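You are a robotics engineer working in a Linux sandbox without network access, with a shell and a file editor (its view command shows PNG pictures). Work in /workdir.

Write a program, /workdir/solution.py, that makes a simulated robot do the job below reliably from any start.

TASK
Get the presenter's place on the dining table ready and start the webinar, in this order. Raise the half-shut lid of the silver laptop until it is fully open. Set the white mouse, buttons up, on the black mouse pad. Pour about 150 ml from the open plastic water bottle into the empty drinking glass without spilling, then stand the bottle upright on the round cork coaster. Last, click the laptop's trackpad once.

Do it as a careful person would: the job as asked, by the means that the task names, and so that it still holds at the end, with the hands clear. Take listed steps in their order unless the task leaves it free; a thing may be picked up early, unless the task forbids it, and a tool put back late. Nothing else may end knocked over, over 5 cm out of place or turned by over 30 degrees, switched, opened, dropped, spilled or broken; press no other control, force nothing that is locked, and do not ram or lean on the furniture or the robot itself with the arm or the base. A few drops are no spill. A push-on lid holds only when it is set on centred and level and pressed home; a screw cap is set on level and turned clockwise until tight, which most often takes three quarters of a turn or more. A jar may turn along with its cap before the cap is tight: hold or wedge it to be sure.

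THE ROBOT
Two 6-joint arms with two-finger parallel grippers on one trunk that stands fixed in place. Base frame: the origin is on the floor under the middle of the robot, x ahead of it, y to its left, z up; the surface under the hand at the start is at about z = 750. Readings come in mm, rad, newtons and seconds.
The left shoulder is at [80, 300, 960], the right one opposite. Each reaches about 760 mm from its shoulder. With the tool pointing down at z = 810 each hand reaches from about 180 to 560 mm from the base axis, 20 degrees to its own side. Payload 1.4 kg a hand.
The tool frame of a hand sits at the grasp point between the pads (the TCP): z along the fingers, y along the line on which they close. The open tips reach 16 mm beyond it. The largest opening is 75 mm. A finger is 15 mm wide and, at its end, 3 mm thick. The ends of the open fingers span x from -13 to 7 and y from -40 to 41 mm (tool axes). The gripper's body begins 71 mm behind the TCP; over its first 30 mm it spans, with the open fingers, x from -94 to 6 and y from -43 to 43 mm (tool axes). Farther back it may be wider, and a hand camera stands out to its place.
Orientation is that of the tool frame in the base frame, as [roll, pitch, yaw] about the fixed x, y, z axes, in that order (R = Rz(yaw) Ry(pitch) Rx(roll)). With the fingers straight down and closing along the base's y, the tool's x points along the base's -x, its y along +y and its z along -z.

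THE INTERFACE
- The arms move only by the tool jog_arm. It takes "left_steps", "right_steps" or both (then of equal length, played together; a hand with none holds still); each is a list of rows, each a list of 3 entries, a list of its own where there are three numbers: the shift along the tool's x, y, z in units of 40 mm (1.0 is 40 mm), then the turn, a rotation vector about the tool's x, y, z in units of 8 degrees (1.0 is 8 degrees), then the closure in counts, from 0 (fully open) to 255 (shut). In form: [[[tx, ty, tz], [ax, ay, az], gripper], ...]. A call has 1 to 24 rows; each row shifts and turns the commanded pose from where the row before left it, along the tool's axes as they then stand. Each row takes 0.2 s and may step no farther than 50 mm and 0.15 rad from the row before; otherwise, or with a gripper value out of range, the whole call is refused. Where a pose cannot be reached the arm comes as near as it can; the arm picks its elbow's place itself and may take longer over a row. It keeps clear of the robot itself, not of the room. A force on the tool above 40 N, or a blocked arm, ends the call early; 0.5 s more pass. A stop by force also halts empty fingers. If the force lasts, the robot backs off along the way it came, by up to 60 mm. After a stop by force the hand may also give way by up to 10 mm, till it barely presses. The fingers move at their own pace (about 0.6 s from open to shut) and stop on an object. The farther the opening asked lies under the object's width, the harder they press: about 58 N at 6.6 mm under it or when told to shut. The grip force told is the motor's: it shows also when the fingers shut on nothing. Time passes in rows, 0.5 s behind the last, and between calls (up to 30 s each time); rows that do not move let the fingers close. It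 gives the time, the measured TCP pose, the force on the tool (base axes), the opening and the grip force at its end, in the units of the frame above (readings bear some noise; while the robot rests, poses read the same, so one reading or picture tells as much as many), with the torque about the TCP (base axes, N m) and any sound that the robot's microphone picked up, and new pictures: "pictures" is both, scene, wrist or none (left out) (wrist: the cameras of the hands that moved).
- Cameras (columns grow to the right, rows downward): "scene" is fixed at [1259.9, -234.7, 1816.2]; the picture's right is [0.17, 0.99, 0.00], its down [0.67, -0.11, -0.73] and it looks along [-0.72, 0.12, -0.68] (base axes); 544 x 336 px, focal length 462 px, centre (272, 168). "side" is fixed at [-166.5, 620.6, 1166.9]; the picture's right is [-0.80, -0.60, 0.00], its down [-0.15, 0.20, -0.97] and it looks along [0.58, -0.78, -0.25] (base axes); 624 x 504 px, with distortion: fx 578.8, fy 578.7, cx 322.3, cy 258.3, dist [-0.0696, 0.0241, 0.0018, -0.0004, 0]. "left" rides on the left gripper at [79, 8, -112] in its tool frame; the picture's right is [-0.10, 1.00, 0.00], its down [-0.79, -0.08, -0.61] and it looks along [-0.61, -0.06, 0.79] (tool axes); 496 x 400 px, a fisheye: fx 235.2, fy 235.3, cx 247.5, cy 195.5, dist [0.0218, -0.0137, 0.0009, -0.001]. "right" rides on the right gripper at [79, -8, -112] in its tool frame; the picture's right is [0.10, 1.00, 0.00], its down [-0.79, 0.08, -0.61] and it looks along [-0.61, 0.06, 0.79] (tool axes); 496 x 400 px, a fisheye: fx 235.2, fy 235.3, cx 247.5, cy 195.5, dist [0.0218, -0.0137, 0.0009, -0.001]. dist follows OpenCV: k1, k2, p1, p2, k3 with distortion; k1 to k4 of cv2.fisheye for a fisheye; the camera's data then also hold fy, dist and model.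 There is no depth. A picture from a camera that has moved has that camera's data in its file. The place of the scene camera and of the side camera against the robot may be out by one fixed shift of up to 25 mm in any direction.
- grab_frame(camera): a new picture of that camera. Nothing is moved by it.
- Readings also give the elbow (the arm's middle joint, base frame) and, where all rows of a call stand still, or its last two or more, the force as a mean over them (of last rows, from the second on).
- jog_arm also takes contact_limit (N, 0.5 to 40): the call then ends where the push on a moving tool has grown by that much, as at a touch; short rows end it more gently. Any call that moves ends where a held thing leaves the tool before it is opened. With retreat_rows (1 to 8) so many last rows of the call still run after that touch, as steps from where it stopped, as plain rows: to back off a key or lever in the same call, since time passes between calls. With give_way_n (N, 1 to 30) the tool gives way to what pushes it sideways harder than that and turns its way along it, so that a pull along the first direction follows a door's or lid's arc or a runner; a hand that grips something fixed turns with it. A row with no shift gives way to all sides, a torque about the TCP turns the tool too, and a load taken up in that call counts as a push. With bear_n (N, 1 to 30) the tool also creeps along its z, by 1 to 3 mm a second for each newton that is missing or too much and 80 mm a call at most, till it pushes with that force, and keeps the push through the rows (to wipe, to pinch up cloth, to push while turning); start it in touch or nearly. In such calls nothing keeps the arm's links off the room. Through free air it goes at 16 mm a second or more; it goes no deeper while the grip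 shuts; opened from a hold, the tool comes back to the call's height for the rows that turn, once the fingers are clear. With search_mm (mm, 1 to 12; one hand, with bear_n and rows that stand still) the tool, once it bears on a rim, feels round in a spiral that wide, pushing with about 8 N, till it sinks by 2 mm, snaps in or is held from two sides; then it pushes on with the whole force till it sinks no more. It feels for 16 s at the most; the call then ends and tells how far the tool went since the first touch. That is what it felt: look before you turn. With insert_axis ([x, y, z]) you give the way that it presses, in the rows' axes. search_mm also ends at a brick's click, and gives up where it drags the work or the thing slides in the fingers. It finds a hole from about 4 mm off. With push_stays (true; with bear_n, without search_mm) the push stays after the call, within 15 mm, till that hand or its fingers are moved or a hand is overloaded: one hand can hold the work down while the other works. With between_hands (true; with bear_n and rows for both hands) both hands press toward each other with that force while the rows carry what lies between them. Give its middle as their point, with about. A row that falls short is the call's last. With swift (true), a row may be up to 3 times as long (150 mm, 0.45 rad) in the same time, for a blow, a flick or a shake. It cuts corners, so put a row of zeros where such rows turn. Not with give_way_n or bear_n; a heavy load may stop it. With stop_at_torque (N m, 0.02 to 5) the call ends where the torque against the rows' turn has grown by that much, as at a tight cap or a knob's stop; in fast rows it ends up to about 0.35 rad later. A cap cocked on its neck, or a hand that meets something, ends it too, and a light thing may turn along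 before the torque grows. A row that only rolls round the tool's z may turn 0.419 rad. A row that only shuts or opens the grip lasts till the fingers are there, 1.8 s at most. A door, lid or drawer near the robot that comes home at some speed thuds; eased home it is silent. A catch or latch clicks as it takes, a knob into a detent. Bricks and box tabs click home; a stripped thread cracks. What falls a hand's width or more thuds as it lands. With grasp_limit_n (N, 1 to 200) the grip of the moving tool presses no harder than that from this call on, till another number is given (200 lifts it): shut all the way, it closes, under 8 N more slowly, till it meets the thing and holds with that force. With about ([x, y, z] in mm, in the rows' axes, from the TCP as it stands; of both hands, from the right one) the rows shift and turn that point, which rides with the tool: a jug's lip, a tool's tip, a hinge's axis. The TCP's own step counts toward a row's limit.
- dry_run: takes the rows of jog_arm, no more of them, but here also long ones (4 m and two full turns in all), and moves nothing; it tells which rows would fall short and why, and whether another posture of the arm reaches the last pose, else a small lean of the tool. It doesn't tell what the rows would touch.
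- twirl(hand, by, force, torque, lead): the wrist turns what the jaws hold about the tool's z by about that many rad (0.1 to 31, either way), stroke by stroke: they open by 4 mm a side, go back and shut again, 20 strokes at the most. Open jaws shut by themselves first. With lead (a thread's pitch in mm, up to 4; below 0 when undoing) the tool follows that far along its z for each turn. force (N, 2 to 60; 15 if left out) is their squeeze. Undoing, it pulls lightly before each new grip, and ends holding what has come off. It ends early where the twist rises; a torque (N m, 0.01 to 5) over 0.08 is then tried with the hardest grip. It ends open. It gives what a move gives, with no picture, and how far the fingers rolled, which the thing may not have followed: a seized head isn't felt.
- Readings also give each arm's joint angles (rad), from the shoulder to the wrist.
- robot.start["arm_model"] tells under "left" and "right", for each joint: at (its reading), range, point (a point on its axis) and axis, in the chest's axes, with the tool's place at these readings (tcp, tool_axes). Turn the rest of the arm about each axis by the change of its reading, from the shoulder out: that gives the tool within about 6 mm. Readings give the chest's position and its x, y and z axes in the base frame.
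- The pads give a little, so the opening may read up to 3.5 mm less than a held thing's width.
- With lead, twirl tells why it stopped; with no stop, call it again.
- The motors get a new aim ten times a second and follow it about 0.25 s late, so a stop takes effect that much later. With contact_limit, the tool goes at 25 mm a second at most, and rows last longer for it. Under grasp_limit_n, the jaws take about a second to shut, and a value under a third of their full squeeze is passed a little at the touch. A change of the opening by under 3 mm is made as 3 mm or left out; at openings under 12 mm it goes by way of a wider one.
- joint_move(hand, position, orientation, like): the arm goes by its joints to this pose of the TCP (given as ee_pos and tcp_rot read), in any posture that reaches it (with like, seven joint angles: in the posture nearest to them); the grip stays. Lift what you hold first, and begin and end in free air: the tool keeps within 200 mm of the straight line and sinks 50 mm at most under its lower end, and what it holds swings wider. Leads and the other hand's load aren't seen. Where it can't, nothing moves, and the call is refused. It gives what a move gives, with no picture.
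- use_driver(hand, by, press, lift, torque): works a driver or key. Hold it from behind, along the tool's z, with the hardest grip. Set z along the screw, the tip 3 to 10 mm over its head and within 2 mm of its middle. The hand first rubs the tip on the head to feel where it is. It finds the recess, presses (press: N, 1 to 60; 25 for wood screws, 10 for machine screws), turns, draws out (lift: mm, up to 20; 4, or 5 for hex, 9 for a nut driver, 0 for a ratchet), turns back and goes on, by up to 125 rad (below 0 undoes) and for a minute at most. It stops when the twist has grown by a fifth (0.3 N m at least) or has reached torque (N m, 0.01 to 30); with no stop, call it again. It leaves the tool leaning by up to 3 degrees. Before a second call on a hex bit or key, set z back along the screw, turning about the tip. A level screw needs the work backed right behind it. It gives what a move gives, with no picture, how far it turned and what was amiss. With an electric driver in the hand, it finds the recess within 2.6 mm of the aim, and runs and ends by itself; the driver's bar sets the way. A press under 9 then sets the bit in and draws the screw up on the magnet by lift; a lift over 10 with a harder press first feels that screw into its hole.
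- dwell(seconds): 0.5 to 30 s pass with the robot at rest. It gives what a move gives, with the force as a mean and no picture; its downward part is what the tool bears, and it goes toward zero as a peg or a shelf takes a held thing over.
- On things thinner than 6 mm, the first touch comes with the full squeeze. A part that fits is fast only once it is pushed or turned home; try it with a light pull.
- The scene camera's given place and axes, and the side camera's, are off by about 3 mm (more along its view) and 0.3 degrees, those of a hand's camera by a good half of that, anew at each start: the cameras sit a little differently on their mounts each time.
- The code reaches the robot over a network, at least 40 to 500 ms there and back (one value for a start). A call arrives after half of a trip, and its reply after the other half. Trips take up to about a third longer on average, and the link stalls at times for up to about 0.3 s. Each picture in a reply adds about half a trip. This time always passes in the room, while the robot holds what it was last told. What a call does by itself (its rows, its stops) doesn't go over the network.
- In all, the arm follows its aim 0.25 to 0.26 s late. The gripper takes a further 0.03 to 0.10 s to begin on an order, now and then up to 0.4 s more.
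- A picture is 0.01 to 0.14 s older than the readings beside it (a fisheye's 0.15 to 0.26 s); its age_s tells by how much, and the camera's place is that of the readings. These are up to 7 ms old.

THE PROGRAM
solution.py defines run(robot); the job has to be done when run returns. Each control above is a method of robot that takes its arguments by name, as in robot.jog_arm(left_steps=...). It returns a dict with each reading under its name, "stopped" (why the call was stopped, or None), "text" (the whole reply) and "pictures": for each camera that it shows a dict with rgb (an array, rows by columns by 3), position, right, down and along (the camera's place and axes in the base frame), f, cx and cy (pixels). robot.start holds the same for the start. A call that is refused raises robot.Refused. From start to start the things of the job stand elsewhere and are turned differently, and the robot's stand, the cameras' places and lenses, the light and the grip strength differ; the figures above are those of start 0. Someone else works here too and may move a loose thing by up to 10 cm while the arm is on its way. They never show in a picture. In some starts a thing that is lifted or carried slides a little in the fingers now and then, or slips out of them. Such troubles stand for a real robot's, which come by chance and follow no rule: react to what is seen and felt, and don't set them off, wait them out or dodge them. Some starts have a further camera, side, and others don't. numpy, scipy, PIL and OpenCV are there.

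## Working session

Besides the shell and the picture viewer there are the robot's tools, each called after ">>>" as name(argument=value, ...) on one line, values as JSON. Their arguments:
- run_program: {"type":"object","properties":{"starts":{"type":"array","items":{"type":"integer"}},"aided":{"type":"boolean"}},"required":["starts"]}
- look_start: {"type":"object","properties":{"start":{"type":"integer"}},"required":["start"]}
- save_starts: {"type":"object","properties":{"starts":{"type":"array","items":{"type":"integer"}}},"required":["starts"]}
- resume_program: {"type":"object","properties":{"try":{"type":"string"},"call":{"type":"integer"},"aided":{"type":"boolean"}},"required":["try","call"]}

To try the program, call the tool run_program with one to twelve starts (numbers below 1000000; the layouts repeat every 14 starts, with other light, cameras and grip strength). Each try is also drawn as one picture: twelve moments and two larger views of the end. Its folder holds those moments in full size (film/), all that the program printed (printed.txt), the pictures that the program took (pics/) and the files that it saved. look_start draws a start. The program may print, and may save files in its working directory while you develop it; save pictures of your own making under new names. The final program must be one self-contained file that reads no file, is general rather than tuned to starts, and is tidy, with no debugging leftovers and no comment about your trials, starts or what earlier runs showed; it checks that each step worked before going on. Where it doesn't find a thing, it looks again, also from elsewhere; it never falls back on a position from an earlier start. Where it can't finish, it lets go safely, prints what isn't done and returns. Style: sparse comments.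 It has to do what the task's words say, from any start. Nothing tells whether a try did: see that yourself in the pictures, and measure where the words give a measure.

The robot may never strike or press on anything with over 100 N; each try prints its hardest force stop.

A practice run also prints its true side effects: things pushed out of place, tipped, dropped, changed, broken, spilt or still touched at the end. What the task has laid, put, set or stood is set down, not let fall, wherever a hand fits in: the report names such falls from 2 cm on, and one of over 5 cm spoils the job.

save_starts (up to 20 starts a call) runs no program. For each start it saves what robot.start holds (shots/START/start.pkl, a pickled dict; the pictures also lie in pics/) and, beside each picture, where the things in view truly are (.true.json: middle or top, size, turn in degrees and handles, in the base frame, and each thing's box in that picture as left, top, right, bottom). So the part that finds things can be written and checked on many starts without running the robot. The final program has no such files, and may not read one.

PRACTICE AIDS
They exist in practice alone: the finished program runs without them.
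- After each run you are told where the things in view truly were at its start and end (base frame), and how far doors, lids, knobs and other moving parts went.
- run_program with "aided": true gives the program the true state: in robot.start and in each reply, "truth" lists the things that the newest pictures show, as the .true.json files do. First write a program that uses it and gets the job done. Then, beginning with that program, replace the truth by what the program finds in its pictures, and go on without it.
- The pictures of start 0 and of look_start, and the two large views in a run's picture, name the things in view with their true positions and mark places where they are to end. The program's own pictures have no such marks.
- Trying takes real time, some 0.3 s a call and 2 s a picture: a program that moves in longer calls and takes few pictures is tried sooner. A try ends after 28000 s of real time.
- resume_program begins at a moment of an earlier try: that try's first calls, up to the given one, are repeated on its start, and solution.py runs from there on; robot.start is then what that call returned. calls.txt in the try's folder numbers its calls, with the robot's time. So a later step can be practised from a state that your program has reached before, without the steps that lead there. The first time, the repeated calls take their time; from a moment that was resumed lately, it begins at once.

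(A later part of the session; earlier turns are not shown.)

```bash
cd /workdir; cat src/job.py
```

```text
GRIPS = [(np.radians(18), 105, 14), (np.radians(8), 105, 5), (np.radians(24), 112, 10)]
POUR_LEVEL = np.interp(150, millilitres(LEVELS), LEVELS)
NOTHING = np.zeros((0, 4))


class Job:
    """The steps of the work. Each ends with a look at its result, and is done anew while that is wanting."""

    def __init__(self, robot):
        self.rig = Rig(robot)
        self.world = World(self.rig)
        self.watch = Watch(self.world)
        self.at = self.world.at
        self.hand = self.thing = self.grip = self.width = None
        self.level, self.clicks = GLASS_FLOOR, 0

    def to_do(self):
        at = self.at
        steps = [("open the laptop", self.open_lid, "laptop" in at and at["laptop"][3] > LID_OPEN - 0.03),
                 ("set the mouse on its pad", self.move_mouse, self.lies_on("mouse", "pad", 25)),
                 ("pour the water", self.pour, self.level > POUR_LEVEL - 6),
                 ("stand the bottle on the coaster", self.stand_bottle, self.lies_on("bottle", "coaster", 15)),
                 ("click the trackpad", self.click, self.clicks > 0)]
        return [(words, step) for words, step, done in steps if not done]

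    def lies_on(self, name, base, within):
        if not {name, base} <= set(self.at) - self.watch.lost:
            return False
        return np.linalg.norm(self.at[name][:2] - self.seat(base)[:2]) < within

    def seat(self, base):
        place = self.at[base]
        return place + COASTER_TOP * UP if base == "coaster" else place[:3] + rot(2, place[3]) @ [-20, 0, PAD_TOP]

    def work(self):
        self.watch.survey()
        tries = collections.Counter()
        while self.to_do():
            words, step = self.to_do()[0]
            tries[words] += 1
            if tries[words] > 10:
                raise Trouble(f"too many attempts to {words}")
            try:
                self.take_stock()
                if (words, step) == self.to_do()[0]:
                    step()
            except Again as reason:
                print(f"Trying anew to {words}: {reason}")

    def take_stock(self):
        self.notice_loss()
        for hand in self.free_hands():
            self.rig.fingers(hand, 75)
            self.watch.park(hand)
        for name in sorted(self.watch.lost):
            self.watch.seek(name)

    def finish(self):
        self.notice_loss()
        if self.thing:
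            self.put_aside()
        for hand in SIDE:
            self.rig.fingers(hand, 75)
            self.watch.park(hand)

    def free_hands(self):
        return [hand for hand in SIDE if not self.thing or hand != self.hand]

    def choose(self, rank, *args):
        """The free hand whose plan rates best, and that plan."""
        plans = [(score, hand, *plan) for hand in self.free_hands() for score, *plan in rank(self.world, hand, *args) if score > 0]
        if not plans:
            raise Trouble("neither hand has room for the next move")
        return max(plans, key=lambda plan: plan[0])[1:]

    def keep_near(self, *places):
        self.world.depth = max(place[0] for place in places) + 100

    def move(self, hand, p, R, speed=60.0, **options):
        self.watch.glide(hand, straight(hand, self.rig.pose(hand), (p, R))[0], speed, **options)

    def back_off(self, hand, p, R):
        self.rig.anchor(hand)
        self.rig.glide(hand, straight(hand, self.rig.pose(hand), (p, R))[0], 70)

    def reach(self, hand, name, plan, opening, pause):
        """Moves in along the planned poses, with a fresh look at the thing from the first one and at the pause."""
        P, R = plan()
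        entry = P[0], R[0]
        self.rig.fingers(hand, opening)
        self.watch.travel(hand, ik(hand, *entry)[0])
        try:
            for k in (0, pause):
                if k:
                    self.move(hand, P[k], R[k], keep_trim=True)
                self.watch.check(name)
                P, R = plan()
                if np.linalg.norm(logm(R[0].T @ entry[1])) > 0.25:
                    raise Again(f"the {name} has turned")
                self.rig.settle(hand, P[k], R[k])
            self.move(hand, P[-1], R[-1], 40, keep_trim=True)
            self.rig.settle(hand, P[-1], R[-1], tries=3)
        except Again:
            self.back_off(hand, *entry)
            raise
        return entry

    def take(self, hand, name, grip, entry, force, width, kg, lift):
        rig, opening = self.rig, self.rig.gap(hand)
        if abs(rig.fingers(hand, 0, grasp_limit_n=force) - width) > 6:
            rig.fingers(hand, opening)
            self.back_off(hand, *entry)
            raise Again(f"the fingers missed the {name}")
        self.hand, self.thing, self.grip, self.width = hand, name, grip, rig.gap(hand)
        self.world.held[hand] = bottle_balls(grip) if name == "bottle" else mouse_balls(grip)
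        rig.load[hand] = kg
        del self.at[name]
        p, R = rig.pose(hand)
        self.move(hand, p + lift * UP, R, 25)
        self.feel()

    def feel(self):
        if abs(self.rig.gap(self.hand) - self.width) > 6:
            raise Again(f"the {self.thing} has slipped")

    def let_go(self, place):
        self.at[self.thing], self.thing = place, None
        self.world.held[self.hand], self.rig.load[self.hand] = NOTHING, 0.0

    def notice_loss(self):
        """Where the fingers have lost their thing, takes them away from it and has it looked for."""
        if self.thing and abs(self.rig.gap(self.hand) - self.width) > 6:
            name, (p, R) = self.thing, self.rig.pose(self.hand)
            self.watch.lost.add(name)
            if name == "mouse":
                self.let_go(np.r_[p[:2], TABLE, np.arctan2(R[0, 1], -R[1, 1])])
                self.back_off(self.hand, p + 90 * UP, R)
            else:
                self.let_go(np.r_[(p + R @ bottle_grip(*self.grip)[0])[:2], TABLE])
                self.rig.fingers(self.hand, 75)
                self.back_off(self.hand, p - 85 * R[:, 2], R)

    def carry(self, p, R):
        path = self.world.level_route(self.hand, self.rig.pose(self.hand), (p, R))
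        if path is None:
            raise Again(f"no clear way for the {self.thing}")
        self.watch.follow(self.hand, path, 100, turn=0.45, ease=True)
        self.feel()

    def set_down(self, place, P, R, opening):
        """Lowers the held thing to the last of the poses till its weight is off the hand, and leaves by the first."""
        rig, hand = self.rig, self.hand
        rig.settle(hand, P[-1] + 16 * UP, R[-1])
        self.feel()
        self.move(hand, P[-1] - 2 * UP, R[-1], 20, keep_trim=True)
        rig.settle(hand, P[-1] - 2 * UP, R[-1], 3, 2)
        self.let_go(place)
        rig.glide(hand, straight(hand, rig.pose(hand), (P[-1] - 3 * UP, R[-1]))[0], 10)
        rig.fingers(hand, opening)
        self.back_off(hand, P[0], R[0])

    def put_aside(self):
        """Sets the held thing down on the nearest bare place."""
        places, (p, _) = self.watch.places, self.rig.pose(self.hand)
        room = np.min([distance(places + 15 * UP) for name, distance in self.world.things().items() if name != "table"], 0)
        for place in sorted(places[room > 75], key=lambda place: np.linalg.norm(place - p))[:200:25]:
            with contextlib.suppress(Again, Trouble):
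                return self.put_bottle(place) if self.thing == "bottle" else self.put_mouse(place)

    def open_lid(self):
        rig, world = self.rig, self.world
        self.watch.check("laptop")
        self.keep_near(*world.laptop.front_corners())
        hand, fork = self.choose(rank_forks)
        self.reach(hand, "laptop", lambda: fork_poses(world.laptop, fork, world.laptop.angle, np.linspace(110, 0, 6)), FORK_GAP, 2)

        def swing(by):
            start = fork_angle(world.laptop, rig.pose(hand)[0])
            P, R = fork_poses(world.laptop, fork, start + np.linspace(0, by, 2 + int(abs(by) / 0.1))[1:])
            stopped = rig.glide(hand, [rig.joints(hand), *ik(hand, P, R)[0]], 70, 0.3, keep_trim=by > 0)
            return stopped or rig.settle(hand, P[-1], R[-1], 4, 1) > 25

        try:
            for play in (FORK_PLAY, 0, 0):
                if swing(LID_OPEN + 0.05 - world.laptop.angle + play):
                    raise Again("the lid is stuck")
                self.watch.check("laptop")
                if world.laptop.angle > LID_OPEN:
                    break
        finally:
            rig.anchor(hand)
            swing(-FORK_PLAY)
            p, R = rig.pose(hand)
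            self.back_off(hand, p - 110 * R[:, 2], R)
        self.watch.check("laptop")

    def move_mouse(self):
        world, at = self.world, self.at
        if self.thing != "mouse":
            self.watch.check("mouse", "pad")
            self.keep_near(at["mouse"], at["pad"], world.laptop.hinge)
            hand, hold = self.choose(rank_mouse_holds, self.seat("pad"))
            entry = self.reach(hand, "mouse", lambda: from_above(mouse_pose(at["mouse"], hold)), 70, 2)
            self.take(hand, "mouse", hold, entry, 20, 56, 0.09, 22)
        self.put_mouse(self.seat("pad"), "pad")
        self.watch.check("mouse")

    def put_mouse(self, spot, *base):
        hand = self.hand
        score, place = rank_mouse_puts(self.world, hand, spot, self.grip, self.rig.joints(hand)[5])[0]
        if score < 0:
            raise Trouble("the mouse cannot be set down there")
        P, R = from_above(mouse_pose(place, self.grip))
        self.carry(P[-1] + 18 * UP, R[-1])
        self.watch.check(*base)
        self.set_down(place, P, R, 70)

    def plan_bottle(self, pouring):
        """The hand and the grip that suit all that is still to be done with the bottle."""
        world, found = self.world, []
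        for hand, grip in itertools.product(self.free_hands(), GRIPS):
            pick = rank_stands(world, hand, grip, self.at["bottle"], ("bottle",))[0]
            score = min(pick[0], rank_stands(world, hand, grip, self.seat("coaster"), ("bottle",))[0][0])
            if pouring and score > 0:
                score = min(score, rank_pours(world, hand, grip)[0][0])
            found.append((score - 3 * GRIPS.index(grip), hand, grip, *pick[1:]))
        if max(found)[0] < -6:
            raise Trouble("neither hand has room to handle the bottle")
        return max(found)[1:]

    def pick_bottle(self, hand, grip, heading, lift):
        entry = self.reach(hand, "bottle", lambda: approach_poses(bottle_pose(grip, self.at["bottle"], heading), lift), 75, 2)
        self.take(hand, "bottle", grip, entry, 35, 62, 0.4, 28)
        self.weigh_bottle()

    def weigh_bottle(self):
        self.rig.load[self.hand] = np.clip(self.rig.weigh(self.hand), 0.15, 0.6)

    def sight_grip(self, views):
        self.grip = fit_grip(views, self.rig.pose(self.hand), self.grip)
        self.world.held[self.hand] = bottle_balls(self.grip)

    def sits_well(self):
        pitch, height, depth = self.grip
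        return -0.1 < pitch < 0.7 and height < 124 and depth > -4

    def plan_pour(self):
        """How to pour, and from where the other hand's camera sees the glass all the while."""
        world, glass, observer, plans = self.world, self.at["glass"], other_hand(self.hand), []
        points = glass + [[x, y, z] for x in (-22, 22) for y in (-22, 22) for z in (5, 60, 115)]
        for score, toward, spin in rank_pours(world, self.hand, self.grip):
            if score > -6 and all(np.cos(toward - plan[1]) < 0.9 or abs(spin - plan[2]) > 1 for plan in plans) and len(plans) < 10:
                Q = ik(self.hand, *pour_poses(self.grip, glass, toward, spin, np.radians(np.arange(0, 111, 10))))[0]
                places = world.vantages(observer, points, 215, 0.4, None, ("glass", "other"), [world.other_arm(observer, Q)], [world.other_arm(observer, Q[4:])])
                plans.append((score - (1.5 * places[0][0] if places else 1000), toward, spin, places))
        if not any(plan[3] for plan in plans):
            raise Trouble("there is no room to pour with the glass in view")
        return max(plans, key=lambda plan: plan[0])[1:]

    def pour(self):
        rig, watch, at = self.rig, self.watch, self.at
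        watch.check("glass", *({"bottle"} & set(at)))
        if not self.thing:
            self.keep_near(at["glass"], at["bottle"], at["coaster"])
            self.pick_bottle(*self.plan_bottle(True))
        hand, observer = self.hand, other_hand(self.hand)
        self.keep_near(at["glass"], at["coaster"], rig.pose(hand)[0])
        self.sight_grip([rig.look(hand)])
        if not self.sits_well():
            self.put_aside()
            raise Again("the bottle has slid in the fingers")
        toward, spin, places = self.plan_pour()

        def poses(*degrees):
            return pour_poses(self.grip, at["glass"], toward, spin, np.radians(degrees))

        def lean(degrees, turn, **options):
            axis = rig.pose(hand)[1] @ bottle_grip(*self.grip)[1]
            start = np.degrees(np.arctan2(np.hypot(*axis[:2]), axis[2]))
            P, R = poses(*np.linspace(start, degrees, 2 + int(abs(degrees - start) / 6))[1:])
            return rig.glide(hand, [rig.joints(hand), *ik(hand, P, R)[0]], 100, turn, **options)

        self.carry(*(part[0] for part in poses(0)))
        if not watch.visit(observer, places):
            raise Again("no way to a view of the glass")
        watch.check("glass")
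        try:
            lean(45, 0.35, ease=True)
            views = watch.check("glass")
            self.sight_grip([views[hand], views[observer]])
            if self.sits_well():
                self.trickle(lean, observer)
        finally:
            rig.anchor(hand)
            lean(50, 0.45, keep_trim=True)
            lean(0, 0.35, ease=True)
            self.weigh_bottle()

    def trickle(self, lean, observer):
        """Tips the bottle bit by bit, the slower the nearer the water comes to its mark."""
        rig, tilt, rate = self.rig, 45.0, 0.0
        gauge = Gauge(rig.snap(observer), self.at["glass"], self.level)
        then = rig.read["time_s"]
        while self.level + rate < POUR_LEVEL - 1:
            tilt += np.clip(0.045 * (POUR_LEVEL - self.level - 3 * rate), 0.1, 1.5) if gauge.wet else 2
            if tilt > 110:
                raise Trouble("the bottle is empty")
            if lean(tilt, 0.15, keep_trim=True):
                raise Again(rig.read["stopped"])
            self.feel()
            rise = gauge.update(rig.snap(observer)) - self.level
            rate, then = max(rise, 0) / (rig.read["time_s"] - then), rig.read["time_s"]
            self.level = gauge.level

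    def stand_bottle(self):
        if not self.thing:
            self.watch.check("bottle", "coaster")
            self.pick_bottle(*self.plan_bottle(False))
        self.watch.check("coaster")
        self.put_bottle(self.seat("coaster"))
        self.watch.check("bottle")

    def put_bottle(self, foot):
        rig, hand = self.rig, self.hand
        self.sight_grip([rig.look(hand)])
        score, heading, lift = rank_stands(self.world, hand, self.grip, foot, ())[0]
        if score < -6:
            raise Trouble("the bottle cannot be stood there")
        self.carry(*bottle_pose(self.grip, foot + 22 * UP, heading))
        self.sight_grip(list(self.watch.check().values()))
        self.set_down(foot, *approach_poses(bottle_pose(self.grip, foot, heading), lift), 75)

    def click(self):
        self.watch.check("laptop")
        self.keep_near(*self.world.laptop.front_corners())
        hand, spot, axes = self.choose(rank_presses)
        entry = self.reach(hand, "laptop", lambda: press_poses(hand, spot, axes, [90, 60, 35]), 0, 1)
        self.press(hand, spot, axes)
        self.back_off(hand, *entry)

    def press(self, hand, spot, axes):
        """Touches slowly and then bears down fast, so that the trackpad has no time to spring back."""
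        rig = self.rig
        poses = press_poses(hand, spot, axes, [28, 21, 14, 7, 0, -7, -7, -7, -7], [0] * 6 + [0.15, 0.45, 0.7])
        trim = rig.trim(hand, rig.joints(hand))
        rows = [fk(hand, rig.command(hand, q) + trim) for q in ik(hand, *poses)[0]]
        stopped = rig.jog(hand, rows)
        self.clicks += (rig.read.get("heard") or "").count("click")
        if not stopped:
            rig.jog(hand, rows[-2:-5:-1] + rows[1::-1])


def run(robot):
    job = Job(robot)
    for part in (job.work, job.finish):
        try:
            part()
        except Exception as reason:
            print("Stopped:", reason)
    left = [words for words, _ in job.to_do()]
    print("Not done: " + "; ".join(left) if left else f"All done, with about {millilitres(job.level):.0f} ml in the glass.")
```

```bash
cd /workdir; cat src/world.py src/plan.py
```

```text
class World:
    """What is known to stand where, and the moves that keep clear of it."""

    def __init__(self, rig):
        self.rig = rig
        self.rng = np.random.default_rng(0)
        self.at = {}
        self.depth = 2000.0
        self.held = {hand: np.zeros((0, 4)) for hand in SIDE}

    @property
    def laptop(self):
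        return Laptop(*self.at["laptop"])

    def things(self):
        """Distance functions. What lies deeper in the table than the work is not surveyed, and so kept out of."""
        at = self.at
        found = {"table": lambda p: p[..., 2] - TABLE, "beyond": lambda p: self.depth - p[..., 0],
                 "plate": box([26, 0, 822], np.eye(3), [128, 434, 26]), "pole": cylinder([-20, 0], 50, 1600)}
        for hand in SIDE:
            found["base " + hand] = cylinder(arm_base(hand), 52, 995)
        if "laptop" in at:
            found["laptop"], found["lid"] = self.laptop.base(), self.laptop.lid()
        if "mouse" in at:
            found["mouse"] = box(at["mouse"][:3] + MOUSE_SIZE[2] / 2 * UP, rot(2, at["mouse"][3]), MOUSE_SIZE / 2)
        if "pad" in at:
            turn = rot(2, at["pad"][3])
            found["wrist rest"] = box(at["pad"][:3] + turn @ [85, 0, 8], turn, [34, 52, 16])
        if "bottle" in at:
            body, neck = (cylinder(at["bottle"], r, at["bottle"][2] + top) for r, top in ((32, 168), (17, BOTTLE_TOP)))
            found["bottle"] = lambda p: np.minimum(body(p), neck(p))
        if "glass" in at:
            found["glass"] = cylinder(at["glass"], GLASS_R, TABLE + GLASS_TOP)
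        return found

    def spheres(self, hand, Q, gap=None, held=None):
        shoulder, elbow, pitch, wrist, tcp, R = chain(hand, Q)
        tool = np.vstack([hand_balls(hand, self.rig.gap(hand) if gap is None else gap), self.held[hand] if held is None else held])
        top = np.cross(unit(wrist - pitch), rot(2, Q[:, 0])[..., 1])
        arm = [shoulder + s * (elbow - shoulder) for s in (0.45, 0.72, 1)] + [elbow + s * (pitch - elbow) for s in (0.25, 0.5, 0.75, 1)]
        arm = np.stack(arm + [wrist + 42 * top], 1)
        return (np.concatenate([arm, tcp[:, None] + tool[:, :3] @ np.swapaxes(R, 1, 2)], 1),
                np.r_[45, 45, 52, 48, 45, 45, 46, 40, tool[:, 3]])

    def other_arm(self, hand, Q=None):
        other = other_hand(hand)
        centres, radii = self.spheres(other, self.rig.joints(other)[None] if Q is None else Q)
        return balls(centres.reshape(-1, 3), np.tile(radii, len(centres)) + 12)

    def clearance(self, hand, Q, skip=(), gap=None, held=None, extra=(), slack=None):
        """Least distance of the arm from all things, for each row of joint angles; slack credits named things."""
        Q = np.atleast_2d(Q)
        centres, radii = self.spheres(hand, Q, gap, held)
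        things = dict(self.things(), other=self.other_arm(hand), **{f"extra {k}": e for k, e in enumerate(extra)})
        least = np.full(len(Q), 200.0)
        for name, distance in things.items():
            if name not in skip:
                first = 4 if name == "base " + hand else 0
                least = np.minimum(least, (distance(centres[:, first:]) - radii[first:]).min(1) + (slack or {}).get(name, 0))
        own = np.linalg.norm(centres[:, 8:, None] - centres[:, None, :3], axis=-1) - radii[8:, None] - radii[:3]
        return np.minimum(least, own.min((1, 2)))

    def blocked(self, hand, Q, ends, margin, **options):
        """Which rows of joint angles lack room; the margin is less near ends that are themselves close to something."""
        Q = np.vstack([ends, Q])
        room, (P, R) = self.clearance(hand, Q, **options), fk(hand, Q)
        eased = room[:2] - 2.5 + 0.2 * np.linalg.norm(P[:, None] - P[:2], axis=-1)
        return ((room < np.minimum(eased.min(1), margin)) | (ik(hand, P, R)[1] < 0.005))[2:]

    def escape(self, hand, q, **options):
        """A short way from a tight place into the open."""
        way = [q]
        while len(way) < 10 and self.clearance(hand, way[-1], **options)[0] < 50:
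            near = np.clip(way[-1] + 0.07 * unit(self.rng.normal(0, 1, (150, 6))), Q_LO + 0.04, Q_HI - 0.04)
            near = near[ik(hand, *fk(hand, near))[1] > 0.02]
            way.append(near[self.clearance(hand, near, **options).argmax()] if len(near) else q)
        return way[1:]

    def connect(self, ends, spread, blocked):
        """Grows a tree of ways from each of two ends till they meet."""
        trees, (a, b) = [[way] for way in ends], (way[-1] for way in ends)
        for k in range(250):
            target = a + self.rng.random() * (b - a) + min(k / 30, 1) * self.rng.normal(0, spread)
            for tree in trees[::1 - k % 2 * 2]:
                way = min(tree, key=lambda way: np.linalg.norm((way[-1] - target) / (spread + 0.01)))
                steps = densify([way[-1], target], 0.04)
                stop = blocked(steps)
                target = steps[max(stop.argmax() - 2, 0) if stop.any() else -1]
                tree.append(way + [target])
            if not stop.any():
                return self.shorten(densify(trees[0][-1] + trees[1][-1][::-1], 0.04), blocked)
        return None

    def shorten(self, path, blocked):
        for _ in range(60):
            i, j = np.sort(self.rng.integers(-3, len(path) + 3, 2).clip(0, len(path) - 1))
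            cut = densify(path[[i, j]], 0.04)
            if j > i + 1 and not blocked(cut).any():
                path = np.vstack([path[:i], cut, path[j + 1:]])
        return ndimage.uniform_filter1d(np.pad(path, ((1, 1), (0, 0)), "edge"), 3, 0, mode="nearest")

    def route(self, hand, goal, **options):
        ends = [self.rig.joints(hand), goal]
        if not self.blocked(hand, densify(ends), ends, 32, **options).any():
            return ends
        ways = [[q] + self.escape(hand, q, **options) for q in ends]
        spread = np.array([0.4, 0.4, 0.5, 0.6, 0.7, 1])
        for margin in (35, 20):
            path = self.connect(ways, spread, lambda Q: self.blocked(hand, Q, ends, margin, **options))
            if path is not None:
                return path
        return None

    def level_route(self, hand, start, goal, scale=200.0):
        """A way for a held thing that keeps it level and as low as can be."""
        def joints(states):
            return ik(hand, scale * states[:, :3], rot(2, states[:, 3]) @ goal[1])[0]

        ends = np.array([np.r_[p / scale, logm(R @ goal[1].T)[2]] for p, R in (start, goal)])
        for margin, lift in ((22, 0), (22, 20), (10, 0), (10, 25), (10, 60), (10, 125), (3, 25)):
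            ways = [[end, end + [0, 0, lift / scale, 0]] for end in ends]
            path = self.connect(ways, np.array([0.6, 0.6, 0, 0.6]), lambda S: self.blocked(hand, joints(S), joints(ends), margin, slack={"table": 15}))
            if path is not None:
                return np.vstack([ik(hand, *start)[0], joints(path)])
        return None

    def vantages(self, hand, points, distance, elevation, azimuth=None, seen=(), extra=(), blocking=()):
        """Joint angles, each with its cost, from which the hand's camera has the points in plain view; best first."""
        n, rng, middle = 12000, self.rng, points.mean(0)
        toward = arm_base(hand) - middle
        wanted, spread = (np.arctan2(toward[1], toward[0]), 1.2) if azimuth is None else azimuth
        noise = rng.normal(0, 1, (3, n))
        ray = (rot(2, wanted + spread * noise[0]) @ rot(1, -elevation - 0.12 * noise[1]))[..., 0]
        eye = middle + ray * (distance * np.exp(0.2 * noise[2]))[:, None]
        model = self.rig.wrap(hand, self.rig.robot.start["pictures"][hand])
        mount = Rotation.from_euler("xyz", self.rig.robot.start[hand + "_tcp_rot"]).as_matrix().T @ model.R
        pixel = np.stack([rng.uniform(110, 385, n), rng.uniform(60, 170, n)], -1)
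        sight = model.bearings(pixel) @ mount.T
        R = frame(-ray, rng.normal(0, 1, (n, 3)) - UP) @ np.swapaxes(frame(sight, np.array([1.0, 0, 0])), 1, 2)
        Q, margin = ik(hand, eye - R @ CAMERA_AT, R)
        uv = model.pixels((points - eye[:, None]) @ R @ mount)
        inside = cv2.erode(model.free, np.ones((21, 21), np.uint8), borderValue=0)
        cost = (noise ** 2).sum(0) + 2 * (np.linalg.norm(pixel - model.c, axis=1) / 130) ** 2 + 0.3 * Q[:, 5] ** 2
        keep = np.nonzero((margin > 0.1) & (lookup(inside, uv, True) > 0).all(1))[0]
        keep = keep[np.argsort(cost[keep])][:1200]
        for others in ((), extra) if len(keep) else ():
            keep = keep[self.clearance(hand, Q[keep], {"other"} & set(seen), extra=others) > 28][:250]
            if not len(keep):
                return []
        line = points[:, None] + np.linspace(0.04, 0.9, 16)[:, None] * (eye[keep][:, None, None] - points[:, None])
        things = dict(self.things(), other=self.other_arm(hand))
        for distance_to in [things[name] for name in things if name not in ("table", "beyond", "wrist rest", *seen)] + list(blocking):
            cost[keep] += 60 * (distance_to(line).min(2) < 4).mean(1)
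        return [(cost[k], Q[k]) for k in keep[np.argsort(cost[keep])]]


def other_hand(hand):
    return "left" if hand == "right" else "right"


def frame(first, second):
    side = unit(np.cross(first, second))
    return np.stack([first, np.cross(side, first), side], -1)
def bottle_pose(grip, foot, heading):
    """The tool's pose that stands the held bottle upright on foot."""
    R = tool_axes(heading, grip[0])
    return foot - R @ bottle_grip(*grip)[0], R


def pour_poses(grip, glass, toward, spin, tilts):
    """The tool's poses that hold the lip over the glass while the bottle leans by tilts."""
    tilts = np.atleast_1d(tilts)
    ahead = rot(2, toward)[:, 0]
    lean = rot(2, toward) @ rot(1, tilts) @ rot(2, -toward)
    back = np.interp(tilts, np.radians([0, 30, 55]), [85, 45, 12])
    height = np.maximum(np.interp(tilts, np.radians([30, 60, 85]), [55, 30, 24]) + GLASS_TOP,
                        28 + BOTTLE_TOP * np.cos(tilts) + 21 * np.sin(tilts))
    lip = np.r_[glass[:2], TABLE] - back[:, None] * ahead + height[:, None] * UP
    p, R = bottle_pose(grip, -BOTTLE_TOP * UP - LIP_R * ahead, toward + spin)
    return lip + lean @ p, lean @ R


def rate(world, hand, poses, **options):
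    """How comfortably a run of poses fits: by the clearance in mm and the distance to the joints' limits."""
    Q, margin = ik(hand, *poses)
    if margin.min() < 0.04 or (len(Q) > 1 and np.abs(np.diff(Q, axis=0)).max() > 0.6):
        return -100.0
    room = world.clearance(hand, Q, **options).min()
    return min(room, 25, 120 * margin.min()) + 0.05 * min(room, 60) + 5 * min(margin.min(), 0.5)


def approach_poses(pose, lift):
    p, R = pose
    way = 85 * unit(-R[:, 2] + lift * UP) if lift < 2 else 120 * UP - 15 * R[:, 2]
    return p + np.linspace(1, 0, 6)[:, None] * way, np.repeat(R[None], 6, 0)


def rank_stands(world, hand, grip, foot, skip):
    """Headings and ways of approach for an open hand round a bottle that stands at foot, best first."""
    out = foot - arm_base(hand)
    found = []
    for turn, lift in itertools.product(np.radians(np.arange(-100, 101, 10)), (0, 0.6, 2)):
        heading = np.arctan2(out[1], out[0]) + turn
        poses = approach_poses(bottle_pose(grip, foot, heading), lift)
        found.append((rate(world, hand, poses, skip=skip, gap=75, held=np.zeros((0, 4))) - abs(turn) - 1.5 * lift, heading, lift))
    return sorted(found, reverse=True)


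def rank_pours(world, hand, grip):
    tilts = np.radians(np.arange(0, 111, 10))
    found = []
    for toward, side, skew in itertools.product(np.radians(np.arange(0, 360, 15)), (-1, 1), np.radians([-60, -45, -30, -15, 0, 15, 30])):
        spin = side * (np.pi / 2 + skew)
        poses = pour_poses(grip, world.at["glass"], toward, spin, tilts)
        score = rate(world, hand, poses, skip=("bottle",), gap=62, held=bottle_balls(grip), slack={"glass": 12})
        found.append((score - 8 * abs(skew), toward, spin))
    return sorted(found, reverse=True)


def fork_poses(laptop, fork, angles, back=0.0):
    """The tool's poses with a corner of the lid between the parted fingers."""
    end, slant, flip = fork
    inward, across = -np.array([end * np.cos(slant), np.sin(slant), 0]), flip * UP
    at = np.array([end * (LAPTOP_WIDTH / 2 - 28), LAPTOP_DEPTH - 28, 6]) - np.multiply.outer(back, inward)
    axes = laptop.lid_axes(np.atleast_1d(angles))
    p = laptop.hinge + (axes @ at[..., None])[..., 0]
    return p, np.broadcast_to(axes @ np.stack([np.cross(across, inward), across, inward], -1), (len(p), 3, 3))


def fork_angle(laptop, p):
    return np.arctan2((p - laptop.hinge)[2], (p - laptop.hinge) @ laptop.front) - np.arctan2(6, LAPTOP_DEPTH - 28)


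def rank_forks(world, hand):
    laptop, way, found = world.laptop, np.linspace(0, 110, 5), []
    for fork in itertools.product((-1, 1), np.radians(np.arange(-15, 91, 15)), (-1, 1)):
        stages = [fork_poses(laptop, fork, np.linspace(laptop.angle, LID_OPEN + 0.2, 10)),
                  fork_poses(laptop, fork, laptop.angle, way), fork_poses(laptop, fork, LID_OPEN, way)]
        found.append((min(rate(world, hand, poses, skip=("lid",), gap=FORK_GAP) for poses in stages) - 2 * abs(fork[1] - 0.3), fork))
    return sorted(found, reverse=True)


def mouse_pose(place, hold):
    """Fingers across a mouse that lies at place (x, y, z, heading); hold: end, lean along and across, shift along."""
    end, lean, cant, shift = hold
    turn = rot(2, place[3] + end)
    return place[:3] + turn @ [shift, 0, MOUSE_GRIP_Z + 25 * abs(cant)], turn @ rot(0, cant) @ tool_axes(0, np.pi / 2 - lean)


def mouse_balls(hold):
    p, R = mouse_pose(np.zeros(4), hold)
    return np.array([np.r_[([x, y, 14] - p) @ R, 15] for x in (-36, -12, 12, 36) for y in (-14, 14)])


def from_above(pose, height=100.0):
    way = unit(UP - pose[1][:, 2])
    return pose[0] + np.linspace(height, 0, 5)[:, None] * way, np.repeat(pose[1][None], 5, 0)


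def rate_mouse(world, hand, place, hold):
    return rate(world, hand, from_above(mouse_pose(place, hold)), skip=("mouse",), gap=70, slack={"table": 25})


def rank_mouse_puts(world, hand, goal, hold, roll):
    places = [np.r_[goal, heading] for heading in np.radians(np.arange(0, 360, 15))]
    scores = [rate_mouse(world, hand, place, hold) - 0.5 * abs(ik(hand, *mouse_pose(place, hold))[0][5] - roll) for place in places]
    return sorted(zip(scores, places), key=lambda f: -f[0])


def rank_mouse_holds(world, hand, goal):
    picks = []
    for hold in itertools.product((0, np.pi), np.radians(np.arange(-27, 46, 9)), np.radians([0, -8, 8]), (0, -12, 12, -24, 24)):
        picks.append((rate_mouse(world, hand, world.at["mouse"], hold) - 6 * abs(hold[1]) - 35 * abs(hold[2]) - 0.17 * abs(hold[3]), hold))
    found = []
    for score, hold in sorted(picks, reverse=True)[:8]:
        put = rank_mouse_puts(world, hand, goal, hold, ik(hand, *mouse_pose(world.at["mouse"], hold))[0][5])[0][0]
        found.append((min(score, put + 10) + 0.05 * put, hold))
    return sorted(found, reverse=True)


def press_poses(hand, spot, axes, millimetres, kilos=0.0):
    """The tool's poses on the line along which the soft arm gives way to an upward push on the shut fingertips.

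    Aims beyond the spot on this line press straight down, so the tips do not skid."""
    corners = np.array([[x, y, 15.5] for x in (-5, 7) for y in (-3, 3)]) @ axes.T
    q = ik(hand, spot - corners[corners[:, 2] < corners[:, 2].min() + 1].mean(0), axes)[0]
    by_kg = droop(hand, q)
    mm_per_kg = np.linalg.norm(fk(hand, q + by_kg / 2)[0] - fk(hand, q - by_kg / 2)[0])
    return fk(hand, q + np.outer(kilos - np.array(millimetres) / mm_per_kg, by_kg))


def rank_presses(world, hand):
    """Flat fingers rate best: they bounce least."""
    laptop, found = world.laptop, []
    for off in (0, -20, 20):
        spot = laptop.hinge + TRACKPAD_AT * laptop.front + off * laptop.along + (LAPTOP_TOP - HINGE_Z) * UP
        out = spot - arm_base(hand)
        for turn, pitch, roll in itertools.product(*map(np.radians, ([-15, 0, 15], range(33, 70, 3), [0, -30, 30, -60, 60]))):
            axes = tool_axes(np.arctan2(out[1], out[0]) + turn, pitch, roll)
            if ik(hand, spot - 15 * axes[:, 2], axes)[1] > 0.1:
                poses = press_poses(hand, spot, axes, [70, 35, 0])
                centres, radii = world.spheres(hand, ik(hand, *poses)[0][2:], 0)
                heel = (laptop.base()(centres[0]) - radii)[np.linalg.norm(centres[0] - spot, axis=1) > 45].min()
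                score = rate(world, hand, poses, skip=("laptop",), gap=0, slack={"table": 10})
                found.append((score + 2 * min(heel, 10) - 30 * pitch - 0.15 * abs(off) - 6 * abs(turn) - 2 * abs(roll), spot, axes))
    return sorted(found, key=lambda f: -f[0])
```

```bash
cd /workdir; cat src/see.py src/watch.py
```

```text
def edge_map(view, blur):
    """For each pixel: the doubled direction of its edge, and the direction in which it gets brighter."""
    if blur not in view.edges:
        image = cv2.GaussianBlur(np.log(view.rgb.astype(np.float32) + 25), (0, 0), 0.6)
        gx, gy = cv2.Scharr(image, -1, 1, 0) / 32, cv2.Scharr(image, -1, 0, 1) / 32
        xx, yy, xy = (gx * gx).sum(-1), (gy * gy).sum(-1), (gx * gy).sum(-1)
        free = cv2.erode(view.free, np.ones((5, 5), np.uint8), borderValue=0)
        scale = 2 * cv2.GaussianBlur(xx + yy, (0, 0), 2 + blur) + 2 * np.median((xx + yy)[free > 0]) + 1e-9
        doubled = cv2.GaussianBlur(np.dstack([yy - xx, -2 * xy]), (0, 0), blur) / scale[..., None]
        rise = cv2.GaussianBlur(np.dstack([gx.mean(-1), gy.mean(-1)]), (0, 0), blur) * (2.5 * blur + 1)
        rise /= np.sqrt((rise ** 2).sum(-1, keepdims=True) + 0.25)
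        view.edges[blur] = (np.dstack([doubled, rise]) * free[..., None]).astype(np.float32)
    return view.edges[blur]


def outline_scores(view, outline, blur):
    """How well edges lie along an outline: points, tangents (anticlockwise), and how much brighter the inside is."""
    points, tangents, brighter = outline
    uv = view.project(points)
    dx, dy = np.moveaxis(unit(view.project(points + tangents) - uv), -1, 0)
    e = np.moveaxis(lookup(edge_map(view, blur), uv), -1, 0)
    return e[0] * (dx * dx - dy * dy) + e[1] * 2 * dx * dy + brighter * (e[2] * dy - e[3] * dx)


def outline_score(view, outline, blur):
    return outline_scores(view, outline, blur).mean(-1)


def joined(*parts):
    return (np.concatenate([p[0] for p in parts], 1), np.concatenate([p[1] for p in parts], 1),
            np.concatenate([np.full(p[0].shape[1], p[2]) for p in parts]))


def level_unit(angle):
    return np.stack([np.cos(angle), np.sin(angle), 0 * angle], -1)


def ring(eye, foot, z, radius, count, span=(-np.pi, np.pi), brighter=0.0):
    """Part of a level circle over each foot; angle 0 faces the eye."""
    to = eye - foot
    out = level_unit(np.arctan2(to[:, 1:2], to[:, :1]) + span[0] + (np.arange(count) + 0.5) / count * (span[1] - span[0]))
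    return foot[:, None] + z * UP + radius * out, np.cross(UP, out), brighter


def flanks(eye, foot, z, profile):
    """Both sides of an upright round body's silhouette."""
    to, radius = eye - foot, np.interp(z, *profile)
    slope = np.interp(z + 0.5, *profile) - np.interp(z - 0.5, *profile)
    half = np.arccos(np.clip((radius + slope * (to[:, 2:] - z)) / np.hypot(to[:, :1], to[:, 1:2]), -1, 1))
    out = level_unit(np.arctan2(to[:, 1:2], to[:, :1]) + np.hstack([half, -half]))
    z, radius, slope = (np.tile(a, 2)[:, None] for a in (z, radius, slope))
    return foot[:, None] + z * UP + radius * out, UP + slope * out, 0.0


def glass_outline(eye, S):
    foot = S[:, :3]
    return joined(ring(eye, foot, GLASS_TOP, GLASS_R - 0.5, 28), ring(eye, foot, 2, GLASS_FOOT_R - 1, 8, (-1.5, 1.5)),
                  flanks(eye, foot, np.linspace(10, 102, 9), ([0, GLASS_TOP], [GLASS_FOOT_R, GLASS_R])))


def bottle_outline(eye, S):
    foot, front = S[:, :3], (-1.2, 1.2)
    return joined(flanks(eye, foot, np.r_[10:140:16, 152, 164, 176, 204], (BOTTLE_Z, BOTTLE_R)),
                  ring(eye, foot, 66, 32, 8, front, 0.5), ring(eye, foot, 110.5, 32, 8, front, -0.5), ring(eye, foot, 2, 29, 5, front),
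                  ring(eye, foot, 198, 15, 6, (-1.8, 1.8)), ring(eye, foot, BOTTLE_TOP, 12.5, 8))


def coaster_outline(eye, S):
    return joined(ring(eye, S[:, :3], COASTER_TOP, COASTER_R, 14, (np.pi / 2, 3 * np.pi / 2), 1),
                  ring(eye, S[:, :3], 2, COASTER_R, 14, (-np.pi / 2, np.pi / 2), 1))


def pad_outline(eye, S):
    t = np.linspace(0, 2 * np.pi, 49)
    egg = np.stack([PAD_HALF[0] * np.cos(t), PAD_HALF[1] * np.sin(t) * (1 - 0.17 * np.cos(t)), 0 * t + PAD_TOP - 1], -1)
    t = np.linspace(1.7, 2 * np.pi - 1.7, 11)
    rest = np.stack([84 + 36 * np.cos(t), 56 * np.sin(t), 0 * t + PAD_TOP + 2], -1)
    turn = np.swapaxes(rot(2, S[:, 3]), 1, 2)
    return joined(*[(S[:, None, :3] + (c[1:] + c[:-1]) / 2 @ turn, unit(np.diff(c, axis=0)) @ turn, b) for c, b in ((egg, -0.7), (rest, 0))])


def mouse_outline(eye, S):
    """The silhouette of a rounded box."""
    half, turn, power = np.r_[MOUSE_SIZE[:2] / 2, 10.5], rot(2, S[:, 3]), 1.365
    middle = S[:, :3] + 7.5 * UP
    sight = unit((eye - middle)[:, None] @ turn)
    around = level_unit((np.arange(28) + 0.5) * np.pi / 14)
    normal = around * np.abs(around) ** 1.3 / half ** 1.5
    normal = unit(normal - (normal * sight).sum(-1, keepdims=True) * sight)
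    reach = np.abs(half * normal)
    rim = half * np.sign(normal) * (reach / np.linalg.norm(reach, power, -1, True)) ** (power - 1)
    back = np.swapaxes(turn, 1, 2)
    return middle[:, None] + rim @ back, np.cross(sight, normal) @ back, 1.0


def laptop_outline(eye, S):
    hinge = np.c_[S[:, :2], np.full(len(S), TABLE + HINGE_Z)][:, None]
    parts, s = [], np.linspace(0.06, 0.94, 10)[:, None]
    lid, base = (np.swapaxes(rot(2, S[:, 2]) @ rot(0, angle), 1, 2) for angle in (S[:, 3], 0 * S[:, 3]))
    for turn, half, near, far, height, edges in ((lid, LAPTOP_WIDTH / 2, -9, LAPTOP_DEPTH, 8, 4), (base, LAPTOP_WIDTH / 2, 0, LAPTOP_DEPTH, -1, 3),
                                                 (base, 139, 22, 131, 3, 3)):
        corners = np.array([[half, near, height], [half, far, height], [-half, far, height], [-half, near, height]])
        for a, b in zip(corners[:edges], np.roll(corners, -1, 0)):
            parts.append((hinge + (a + s * (b - a)) @ turn, np.tile(unit(b - a), (len(s), 1)) @ turn, 0.0))
    return joined(*parts)


OUTLINE = {"glass": glass_outline, "bottle": bottle_outline, "coaster": coaster_outline,
           "pad": pad_outline, "mouse": mouse_outline, "laptop": laptop_outline}
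FREEDOM = {"glass": [1, 1, 0], "bottle": [1, 1, 0], "coaster": [1, 1, 0],
           "pad": [1, 1, 0, 0.015], "mouse": [1, 1, 0, 0.03], "laptop": [1, 1, 0.006, 0.008]}


def support(views, name, states, blur):
    """Each view's score for each state of the thing."""
    states = np.atleast_2d(states)
    return np.array([np.concatenate([outline_score(view, OUTLINE[name](view.pos, states[k:k + 4000]), blur)
                                     for k in range(0, len(states), 4000)]) for view in views])


def climb(score, state, spread, blurs=(2, 1.2, 0.7)):
    """Random search that narrows in on the best state; gives it and its score."""
    rng = np.random.default_rng(0)
    for blur in np.repeat(blurs, 3):
        S = state + spread * rng.normal(0, 1, (25 * np.count_nonzero(spread), len(state)))
        top = S[np.argsort(-score(S, blur))[:len(S) // 7]]
        state, spread = top.mean(0), 0.35 * spread + 0.65 * top.std(0)
    return state, score(state[None], blurs[-1])[0]


def refine(views, name, state, reach=5.0):
    return climb(lambda S, blur: support(views, name, S, blur).sum(0), state, reach * np.array(FREEDOM[name]))


def peaks(states, scores, count, apart):
    found, scores = [], scores.copy()
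    for _ in range(count):
        found.append(states[scores.argmax()])
        scores[np.linalg.norm(states[:, :2] - found[-1][:2], axis=1) < apart] = -np.inf
    return found


def search(views, name, places):
    """The thing's likeliest states among the places, best first, each with its score."""
    S = places
    if name == "pad":
        round_end = sum(outline_score(view, ring(view.pos, places, PAD_TOP, 92, 36, brighter=-0.7), 2) for view in views)
        turns = np.radians(np.arange(0, 360, 10))
        S = np.vstack([np.c_[p + 35 * level_unit(turns), turns] for p in peaks(places, round_end, 12, 12)])
    elif name == "mouse":
        S = np.vstack([np.c_[places[::3], np.full(len(places[::3]), a)] for a in np.radians(np.arange(0, 180, 30))])
    seeds = peaks(S, support(views, name, S, 2).sum(0), 4, 25)
    return sorted((refine(views, name, seed) for seed in seeds), key=lambda f: -f[1])


def bare_table(views, places, z=0.0):
    """Whether views see the dark table top through each place."""
    votes = seeing = 0
    for view in views:
        coarse = GRID[::6, ::6].reshape(-1, 3)
        below = view.sample(view.grey, coarse)[view.sample(view.free, coarse, True) > 0]
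        if len(below) > 100:
            free = view.sample(view.free, places + z * UP, True) > 0
            votes = votes + (free & (view.sample(view.grey, places + z * UP) < 1.9 * np.percentile(below, 25) + 5))
            seeing = seeing + free
    return votes > 0.3 * seeing


def search_laptop(views, angle):
    """Starts from bright patches of the laptop's size that have table around them."""
    step = 4
    places = GRID[::step, ::step]
    bare = bare_table(views, places, 10).astype(np.float32)
    offsets = np.stack(np.meshgrid(*[np.arange(-32, 33) * step * CELL] * 2, 0, indexing="ij"), -1)[:, :, 0]
    states, scores = [], []
    for yaw in np.radians(np.arange(0, 180, 6)):
        out = (np.abs(offsets @ rot(2, yaw))[..., :2] - [LAPTOP_WIDTH / 2, LAPTOP_DEPTH / 2]).max(-1)
        inside, around = out < -6, (out > 6) & (out < 32)
        scores.append(cv2.filter2D(bare, -1, around / around.sum() - 2 * inside / inside.sum(), borderType=cv2.BORDER_CONSTANT).ravel())
        states.append(np.c_[places.reshape(-1, 3)[:, :2], np.full(bare.size, yaw)])
    found = []
    for x, y, yaw in peaks(np.vstack(states), np.hstack(scores), 3, 60):
        for turn in (yaw, yaw + np.pi):
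            hinge = np.array([x, y]) - LAPTOP_DEPTH / 2 * rot(2, turn)[:2, 1]
            state, _ = climb(lambda S, blur: support(views, "laptop", S, blur).sum(0), np.r_[hinge, turn, angle],
                             np.array([14, 14, 0.07, 0.2]), (5, 3.5, 2))
            found.append(refine(views, "laptop", state))
    return sorted(found, key=lambda f: -f[1])


def fit_grip(views, pose, grip):
    """The held bottle's pitch, height and depth in the hand."""
    usual = np.r_[grip, 0, 0]

    def score(S, blur):
        axes = pose[1] @ rot(2, S[:, 4]) @ np.swapaxes(tool_axes(0, S[:, 0]), 1, 2)
        foot = pose[0] + np.c_[0 * S[:, 3], S[:, 3], -S[:, 2]] @ pose[1].T - S[:, 1:2] * axes[..., 2]
        back, total = np.swapaxes(axes, 1, 2), -0.01 * (((S - usual) / [0.1, 12, 8, 1.5, 0.02]) ** 2).sum(1)
        for view in views:
            eye = np.einsum("ni,nij->nj", view.pos - foot, axes)
            points, tangents, brighter = bottle_outline(eye, 0 * eye)
            total += outline_score(view, (foot[:, None] + points @ back, tangents @ back, brighter), blur)
        return total

    spread = np.array([0.06, 6, 5, 1.5, 0.02])
    S = usual + 2 * spread * np.random.default_rng(0).normal(0, 1, (3000, 5)) * [1, 1, 1, 0.5, 0.5]
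    state, _ = max((climb(score, seed, 0.6 * spread) for seed in [usual, *S[np.argsort(-score(S, 2))[:8]]]), key=lambda f: f[1])
    return tuple(state[:3])


def surface_scores(view, empty, glass):
    """For each of LEVELS: how much a water surface shows there that the picture of the empty glass lacks."""
    out = ring(view.pos, glass[None], 0, 1, 48)[0] - glass
    points = glass + LEVELS[:, None, None] * UP + inner_radius(LEVELS)[:, None, None] * out
    tangents = np.cross(UP, out)
    now, before = (outline_scores(v, (points, tangents, 0), 1.2) for v in (view, empty))
    gain = now - np.maximum(before, 0)
    near, far = gain[:, 15:33].mean(1), np.roll(gain, 24, 1)[:, 15:33].mean(1)
    return near + far + np.minimum(near, far)


class Gauge:
    """Follows the rising water in the glass through the pictures of a camera at rest."""

    def __init__(self, view, glass, level):
        self.before, self.glass, self.level = view, glass, level
        self.evidence = -np.abs(LEVELS - level)
        self.wet, self.outline = False, 0.0

    def update(self, view):
        last, self.outline = self.outline, support([view], "glass", self.glass, 1.2).item()
        if self.outline < 0.6 * last:
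            raise Again("the glass is no longer in its place")
        scores = surface_scores(view, self.before, self.glass)
        rise = LEVELS[:, None] - LEVELS
        cost = np.where(rise < 0, -0.3 * rise, 0.01 * rise + 0.001 * rise ** 2)
        self.evidence = (self.evidence - cost).max(1) + np.maximum(scores - 0.3, 0)
        k = self.evidence.argmax()
        self.level, self.wet = LEVELS[k], self.wet or scores[k] > 0.5
        return self.level
PARKED = [-0.1, -0.5, 1.92, 1.25, 0, 0]
SURVEY = [[0, -0.25, 1.75, 1.3, 0, 0], [0.45, -0.2, 1.7, 1.35, -0.25, -0.5], [0.75, 0.2, 1.25, 1.35, -0.2, 0.7],
          [0.1, 0.25, 1.25, 1.35, 0.3, -0.9], [-0.15, 0.1, 1.45, 1.25, 0.2, 0.6]]
SURE = {"laptop": 0.5, "bottle": 0.5, "glass": 0.48, "mouse": 1.25, "coaster": 1.0, "pad": 0.6}


def mirrored(hand, q):
    return np.array(q, float) * [SIDE[hand], 1, 1, 1, SIDE[hand], SIDE[hand]]


class Watch:
    """Finds the things, and keeps an eye on them while the arms move."""

    def __init__(self, world):
        self.world, self.rig, self.at = world, world.rig, world.at
        self.fixed = [name for name in self.rig.slack if name not in SIDE]
        self.places, self.lost = None, set()

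    def survey(self):
        rig = self.rig
        views = [rig.wrap(name, pic) for name, pic in rig.robot.start["pictures"].items() if name in SIDE]
        for hand in SIDE:
            rig.anchor(hand)
            p, R = rig.pose(hand)
            self.glide(hand, straight(hand, (p, R), (p + [-15, 0, 100], tool_axes(0, 1.45)))[0])
            for q in SURVEY + [PARKED]:
                self.glide(hand, [rig.joints(hand), mirrored(hand, q)])
                views.append(rig.snap(hand))
        views += [rig.snap(name) for name in self.fixed]
        if not rig.cal.survey(views):
            raise Trouble("the table top was not made out")
        rig.slack.update((name, view.slack) for name, view in zip(self.fixed[::-1], views[::-1]))
        grid = GRID[::4, ::4]
        on_table = cv2.blur(bare_table(views, grid).astype(np.float32), (21, 21)) > 0.25
        in_reach = np.min([np.linalg.norm(grid - arm_base(hand), axis=-1) for hand in SIDE], 0) < 850
        self.places = grid[on_table & in_reach & (grid[..., 0] > 170)]
        self.lost = {name for name in SURE if not self.find(views, name)}

    def candidates(self, views, name, near=None):
        if name == "laptop":
            return search_laptop(views, np.radians(50) if near is None else near[3])
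        places = self.places if near is None else self.places[np.linalg.norm(self.places[:, :2] - near[:2], axis=1) < 135]
        if name == "glass" and "bottle" in self.at:
            places = places[np.linalg.norm(places - self.at["bottle"], axis=1) > 55]
        return search(views, name, places)

    def find(self, views, name):
        state, score = self.candidates(views, name)[0]
        if score > SURE[name] * np.sqrt(len(views)):
            self.at[name] = state
            return True
        return False

    def seek(self, name):
        """Looks for a thing from several places high above the table."""
        world, last, views = self.world, self.at.get(name), []
        unsure = box([600, 0, TABLE], np.eye(3), [430, 700, 230]) if last is None else cylinder(last, 120, TABLE + 200)
        for turn in (0, 0.9, -0.9, 0.4):
            for hand in SIDE:
                spot = world.rng.choice(self.places) if last is None else np.r_[last[:2], TABLE]
                toward = arm_base(hand) - spot
                if not len(world.held[hand]):
                    azimuth = np.arctan2(toward[1], toward[0]) + turn, 0.4
                    choices = world.vantages(hand, spot + [[0, 0, 0], [0, 0, 100]], 400, 1.0, azimuth, (name,), [unsure])
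                    if self.visit(hand, choices, watchful=False, extra=[unsure]):
                        views.append(self.rig.look(hand))
                        self.visit(hand, [(0, mirrored(hand, PARKED))], watchful=False, extra=[unsure])
            if views and self.find(views + [self.rig.look(camera) for camera in self.fixed], name):
                self.lost.discard(name)
                return
        raise Trouble(f"the {name} was not found")

    def check(self, *needed):
        """Takes new pictures and brings the places up to date; the needed things have to show in them."""
        views = [self.rig.look(name) for name in self.rig.slack]
        news = []
        for name in [name for name in SURE if name in self.at]:
            old, sure = self.at[name], SURE[name] * np.sqrt(len(views))
            start = old
            if name == "laptop" and name in needed:
                angles = np.c_[np.tile(old[:3], (60, 1)), np.radians(np.linspace(15, 133, 60))]
                start = angles[support(views, name, angles, 2).sum(0).argmax()]
            state, score = refine(views, name, start, 3)
            if score < 1.3 * sure:
                other, better = self.candidates(views, name, old)[0]
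                if better > max(sure, 1.3 * score):
                    state, score = other, better
            if score > (0.55 if name in needed else 1) * sure:
                shift = np.linalg.norm(state[:2] - old[:2])
                if name in needed or shift > 10:
                    self.at[name] = state
                if shift > 10:
                    news.append(f"the {name} has moved")
            elif name in needed:
                self.lost.add(name)
                news.append(f"the {name} is out of sight")
        if news:
            raise Again(", ".join(news))
        return dict(zip(self.rig.slack, views))

    def glide(self, hand, path, speed=170.0, **options):
        stopped = self.rig.glide(hand, path, speed, **options)
        if stopped:
            raise Again(stopped)

    def follow(self, hand, path, speed=170.0, watchful=True, **options):
        """Near the glass and the bottle, which others may shift, it goes bit by bit and looks in between."""
        path, first = densify(path), 0
        centres, radii = self.world.spheres(hand, path)
        tall = [(distance(centres) - radii).min(1) for name, distance in self.world.things().items() if name in ("glass", "bottle")]
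        room = np.min(tall + [np.full(len(path), 200.0)], 0)
        way = np.r_[0, np.cumsum(np.linalg.norm(np.diff(centres[:, 8:], axis=0), axis=-1).mean(1))]
        for k in range(len(path) if watchful else 0):
            if room[k] < 90 and way[k] - way[first] > 80 and way[-1] - way[k] > 35 and room[k:].min() < room[k] - 5:
                self.glide(hand, path[first:k + 1], speed, **options)
                self.check()
                first = k
        self.glide(hand, path[first:], speed, **options)

    def visit(self, hand, choices, watchful=True, **options):
        """Takes the hand to the first of these vantages to which there is a clear way."""
        self.rig.anchor(hand)
        for _, q in choices[:6]:
            path = self.world.route(hand, q, **options)
            if path is not None:
                self.rig.slack[hand] = np.zeros(6)
                self.follow(hand, path, watchful=watchful)
                return True
        return False

    def travel(self, hand, q, **options):
        if not self.visit(hand, [(0, q)], **options):
            raise Again(f"no clear way for the {hand} hand")

    def park(self, hand):
        if np.abs(self.rig.joints(hand) - mirrored(hand, PARKED)).max() > 0.12:
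            self.travel(hand, mirrored(hand, PARKED), skip=("beyond",))
```

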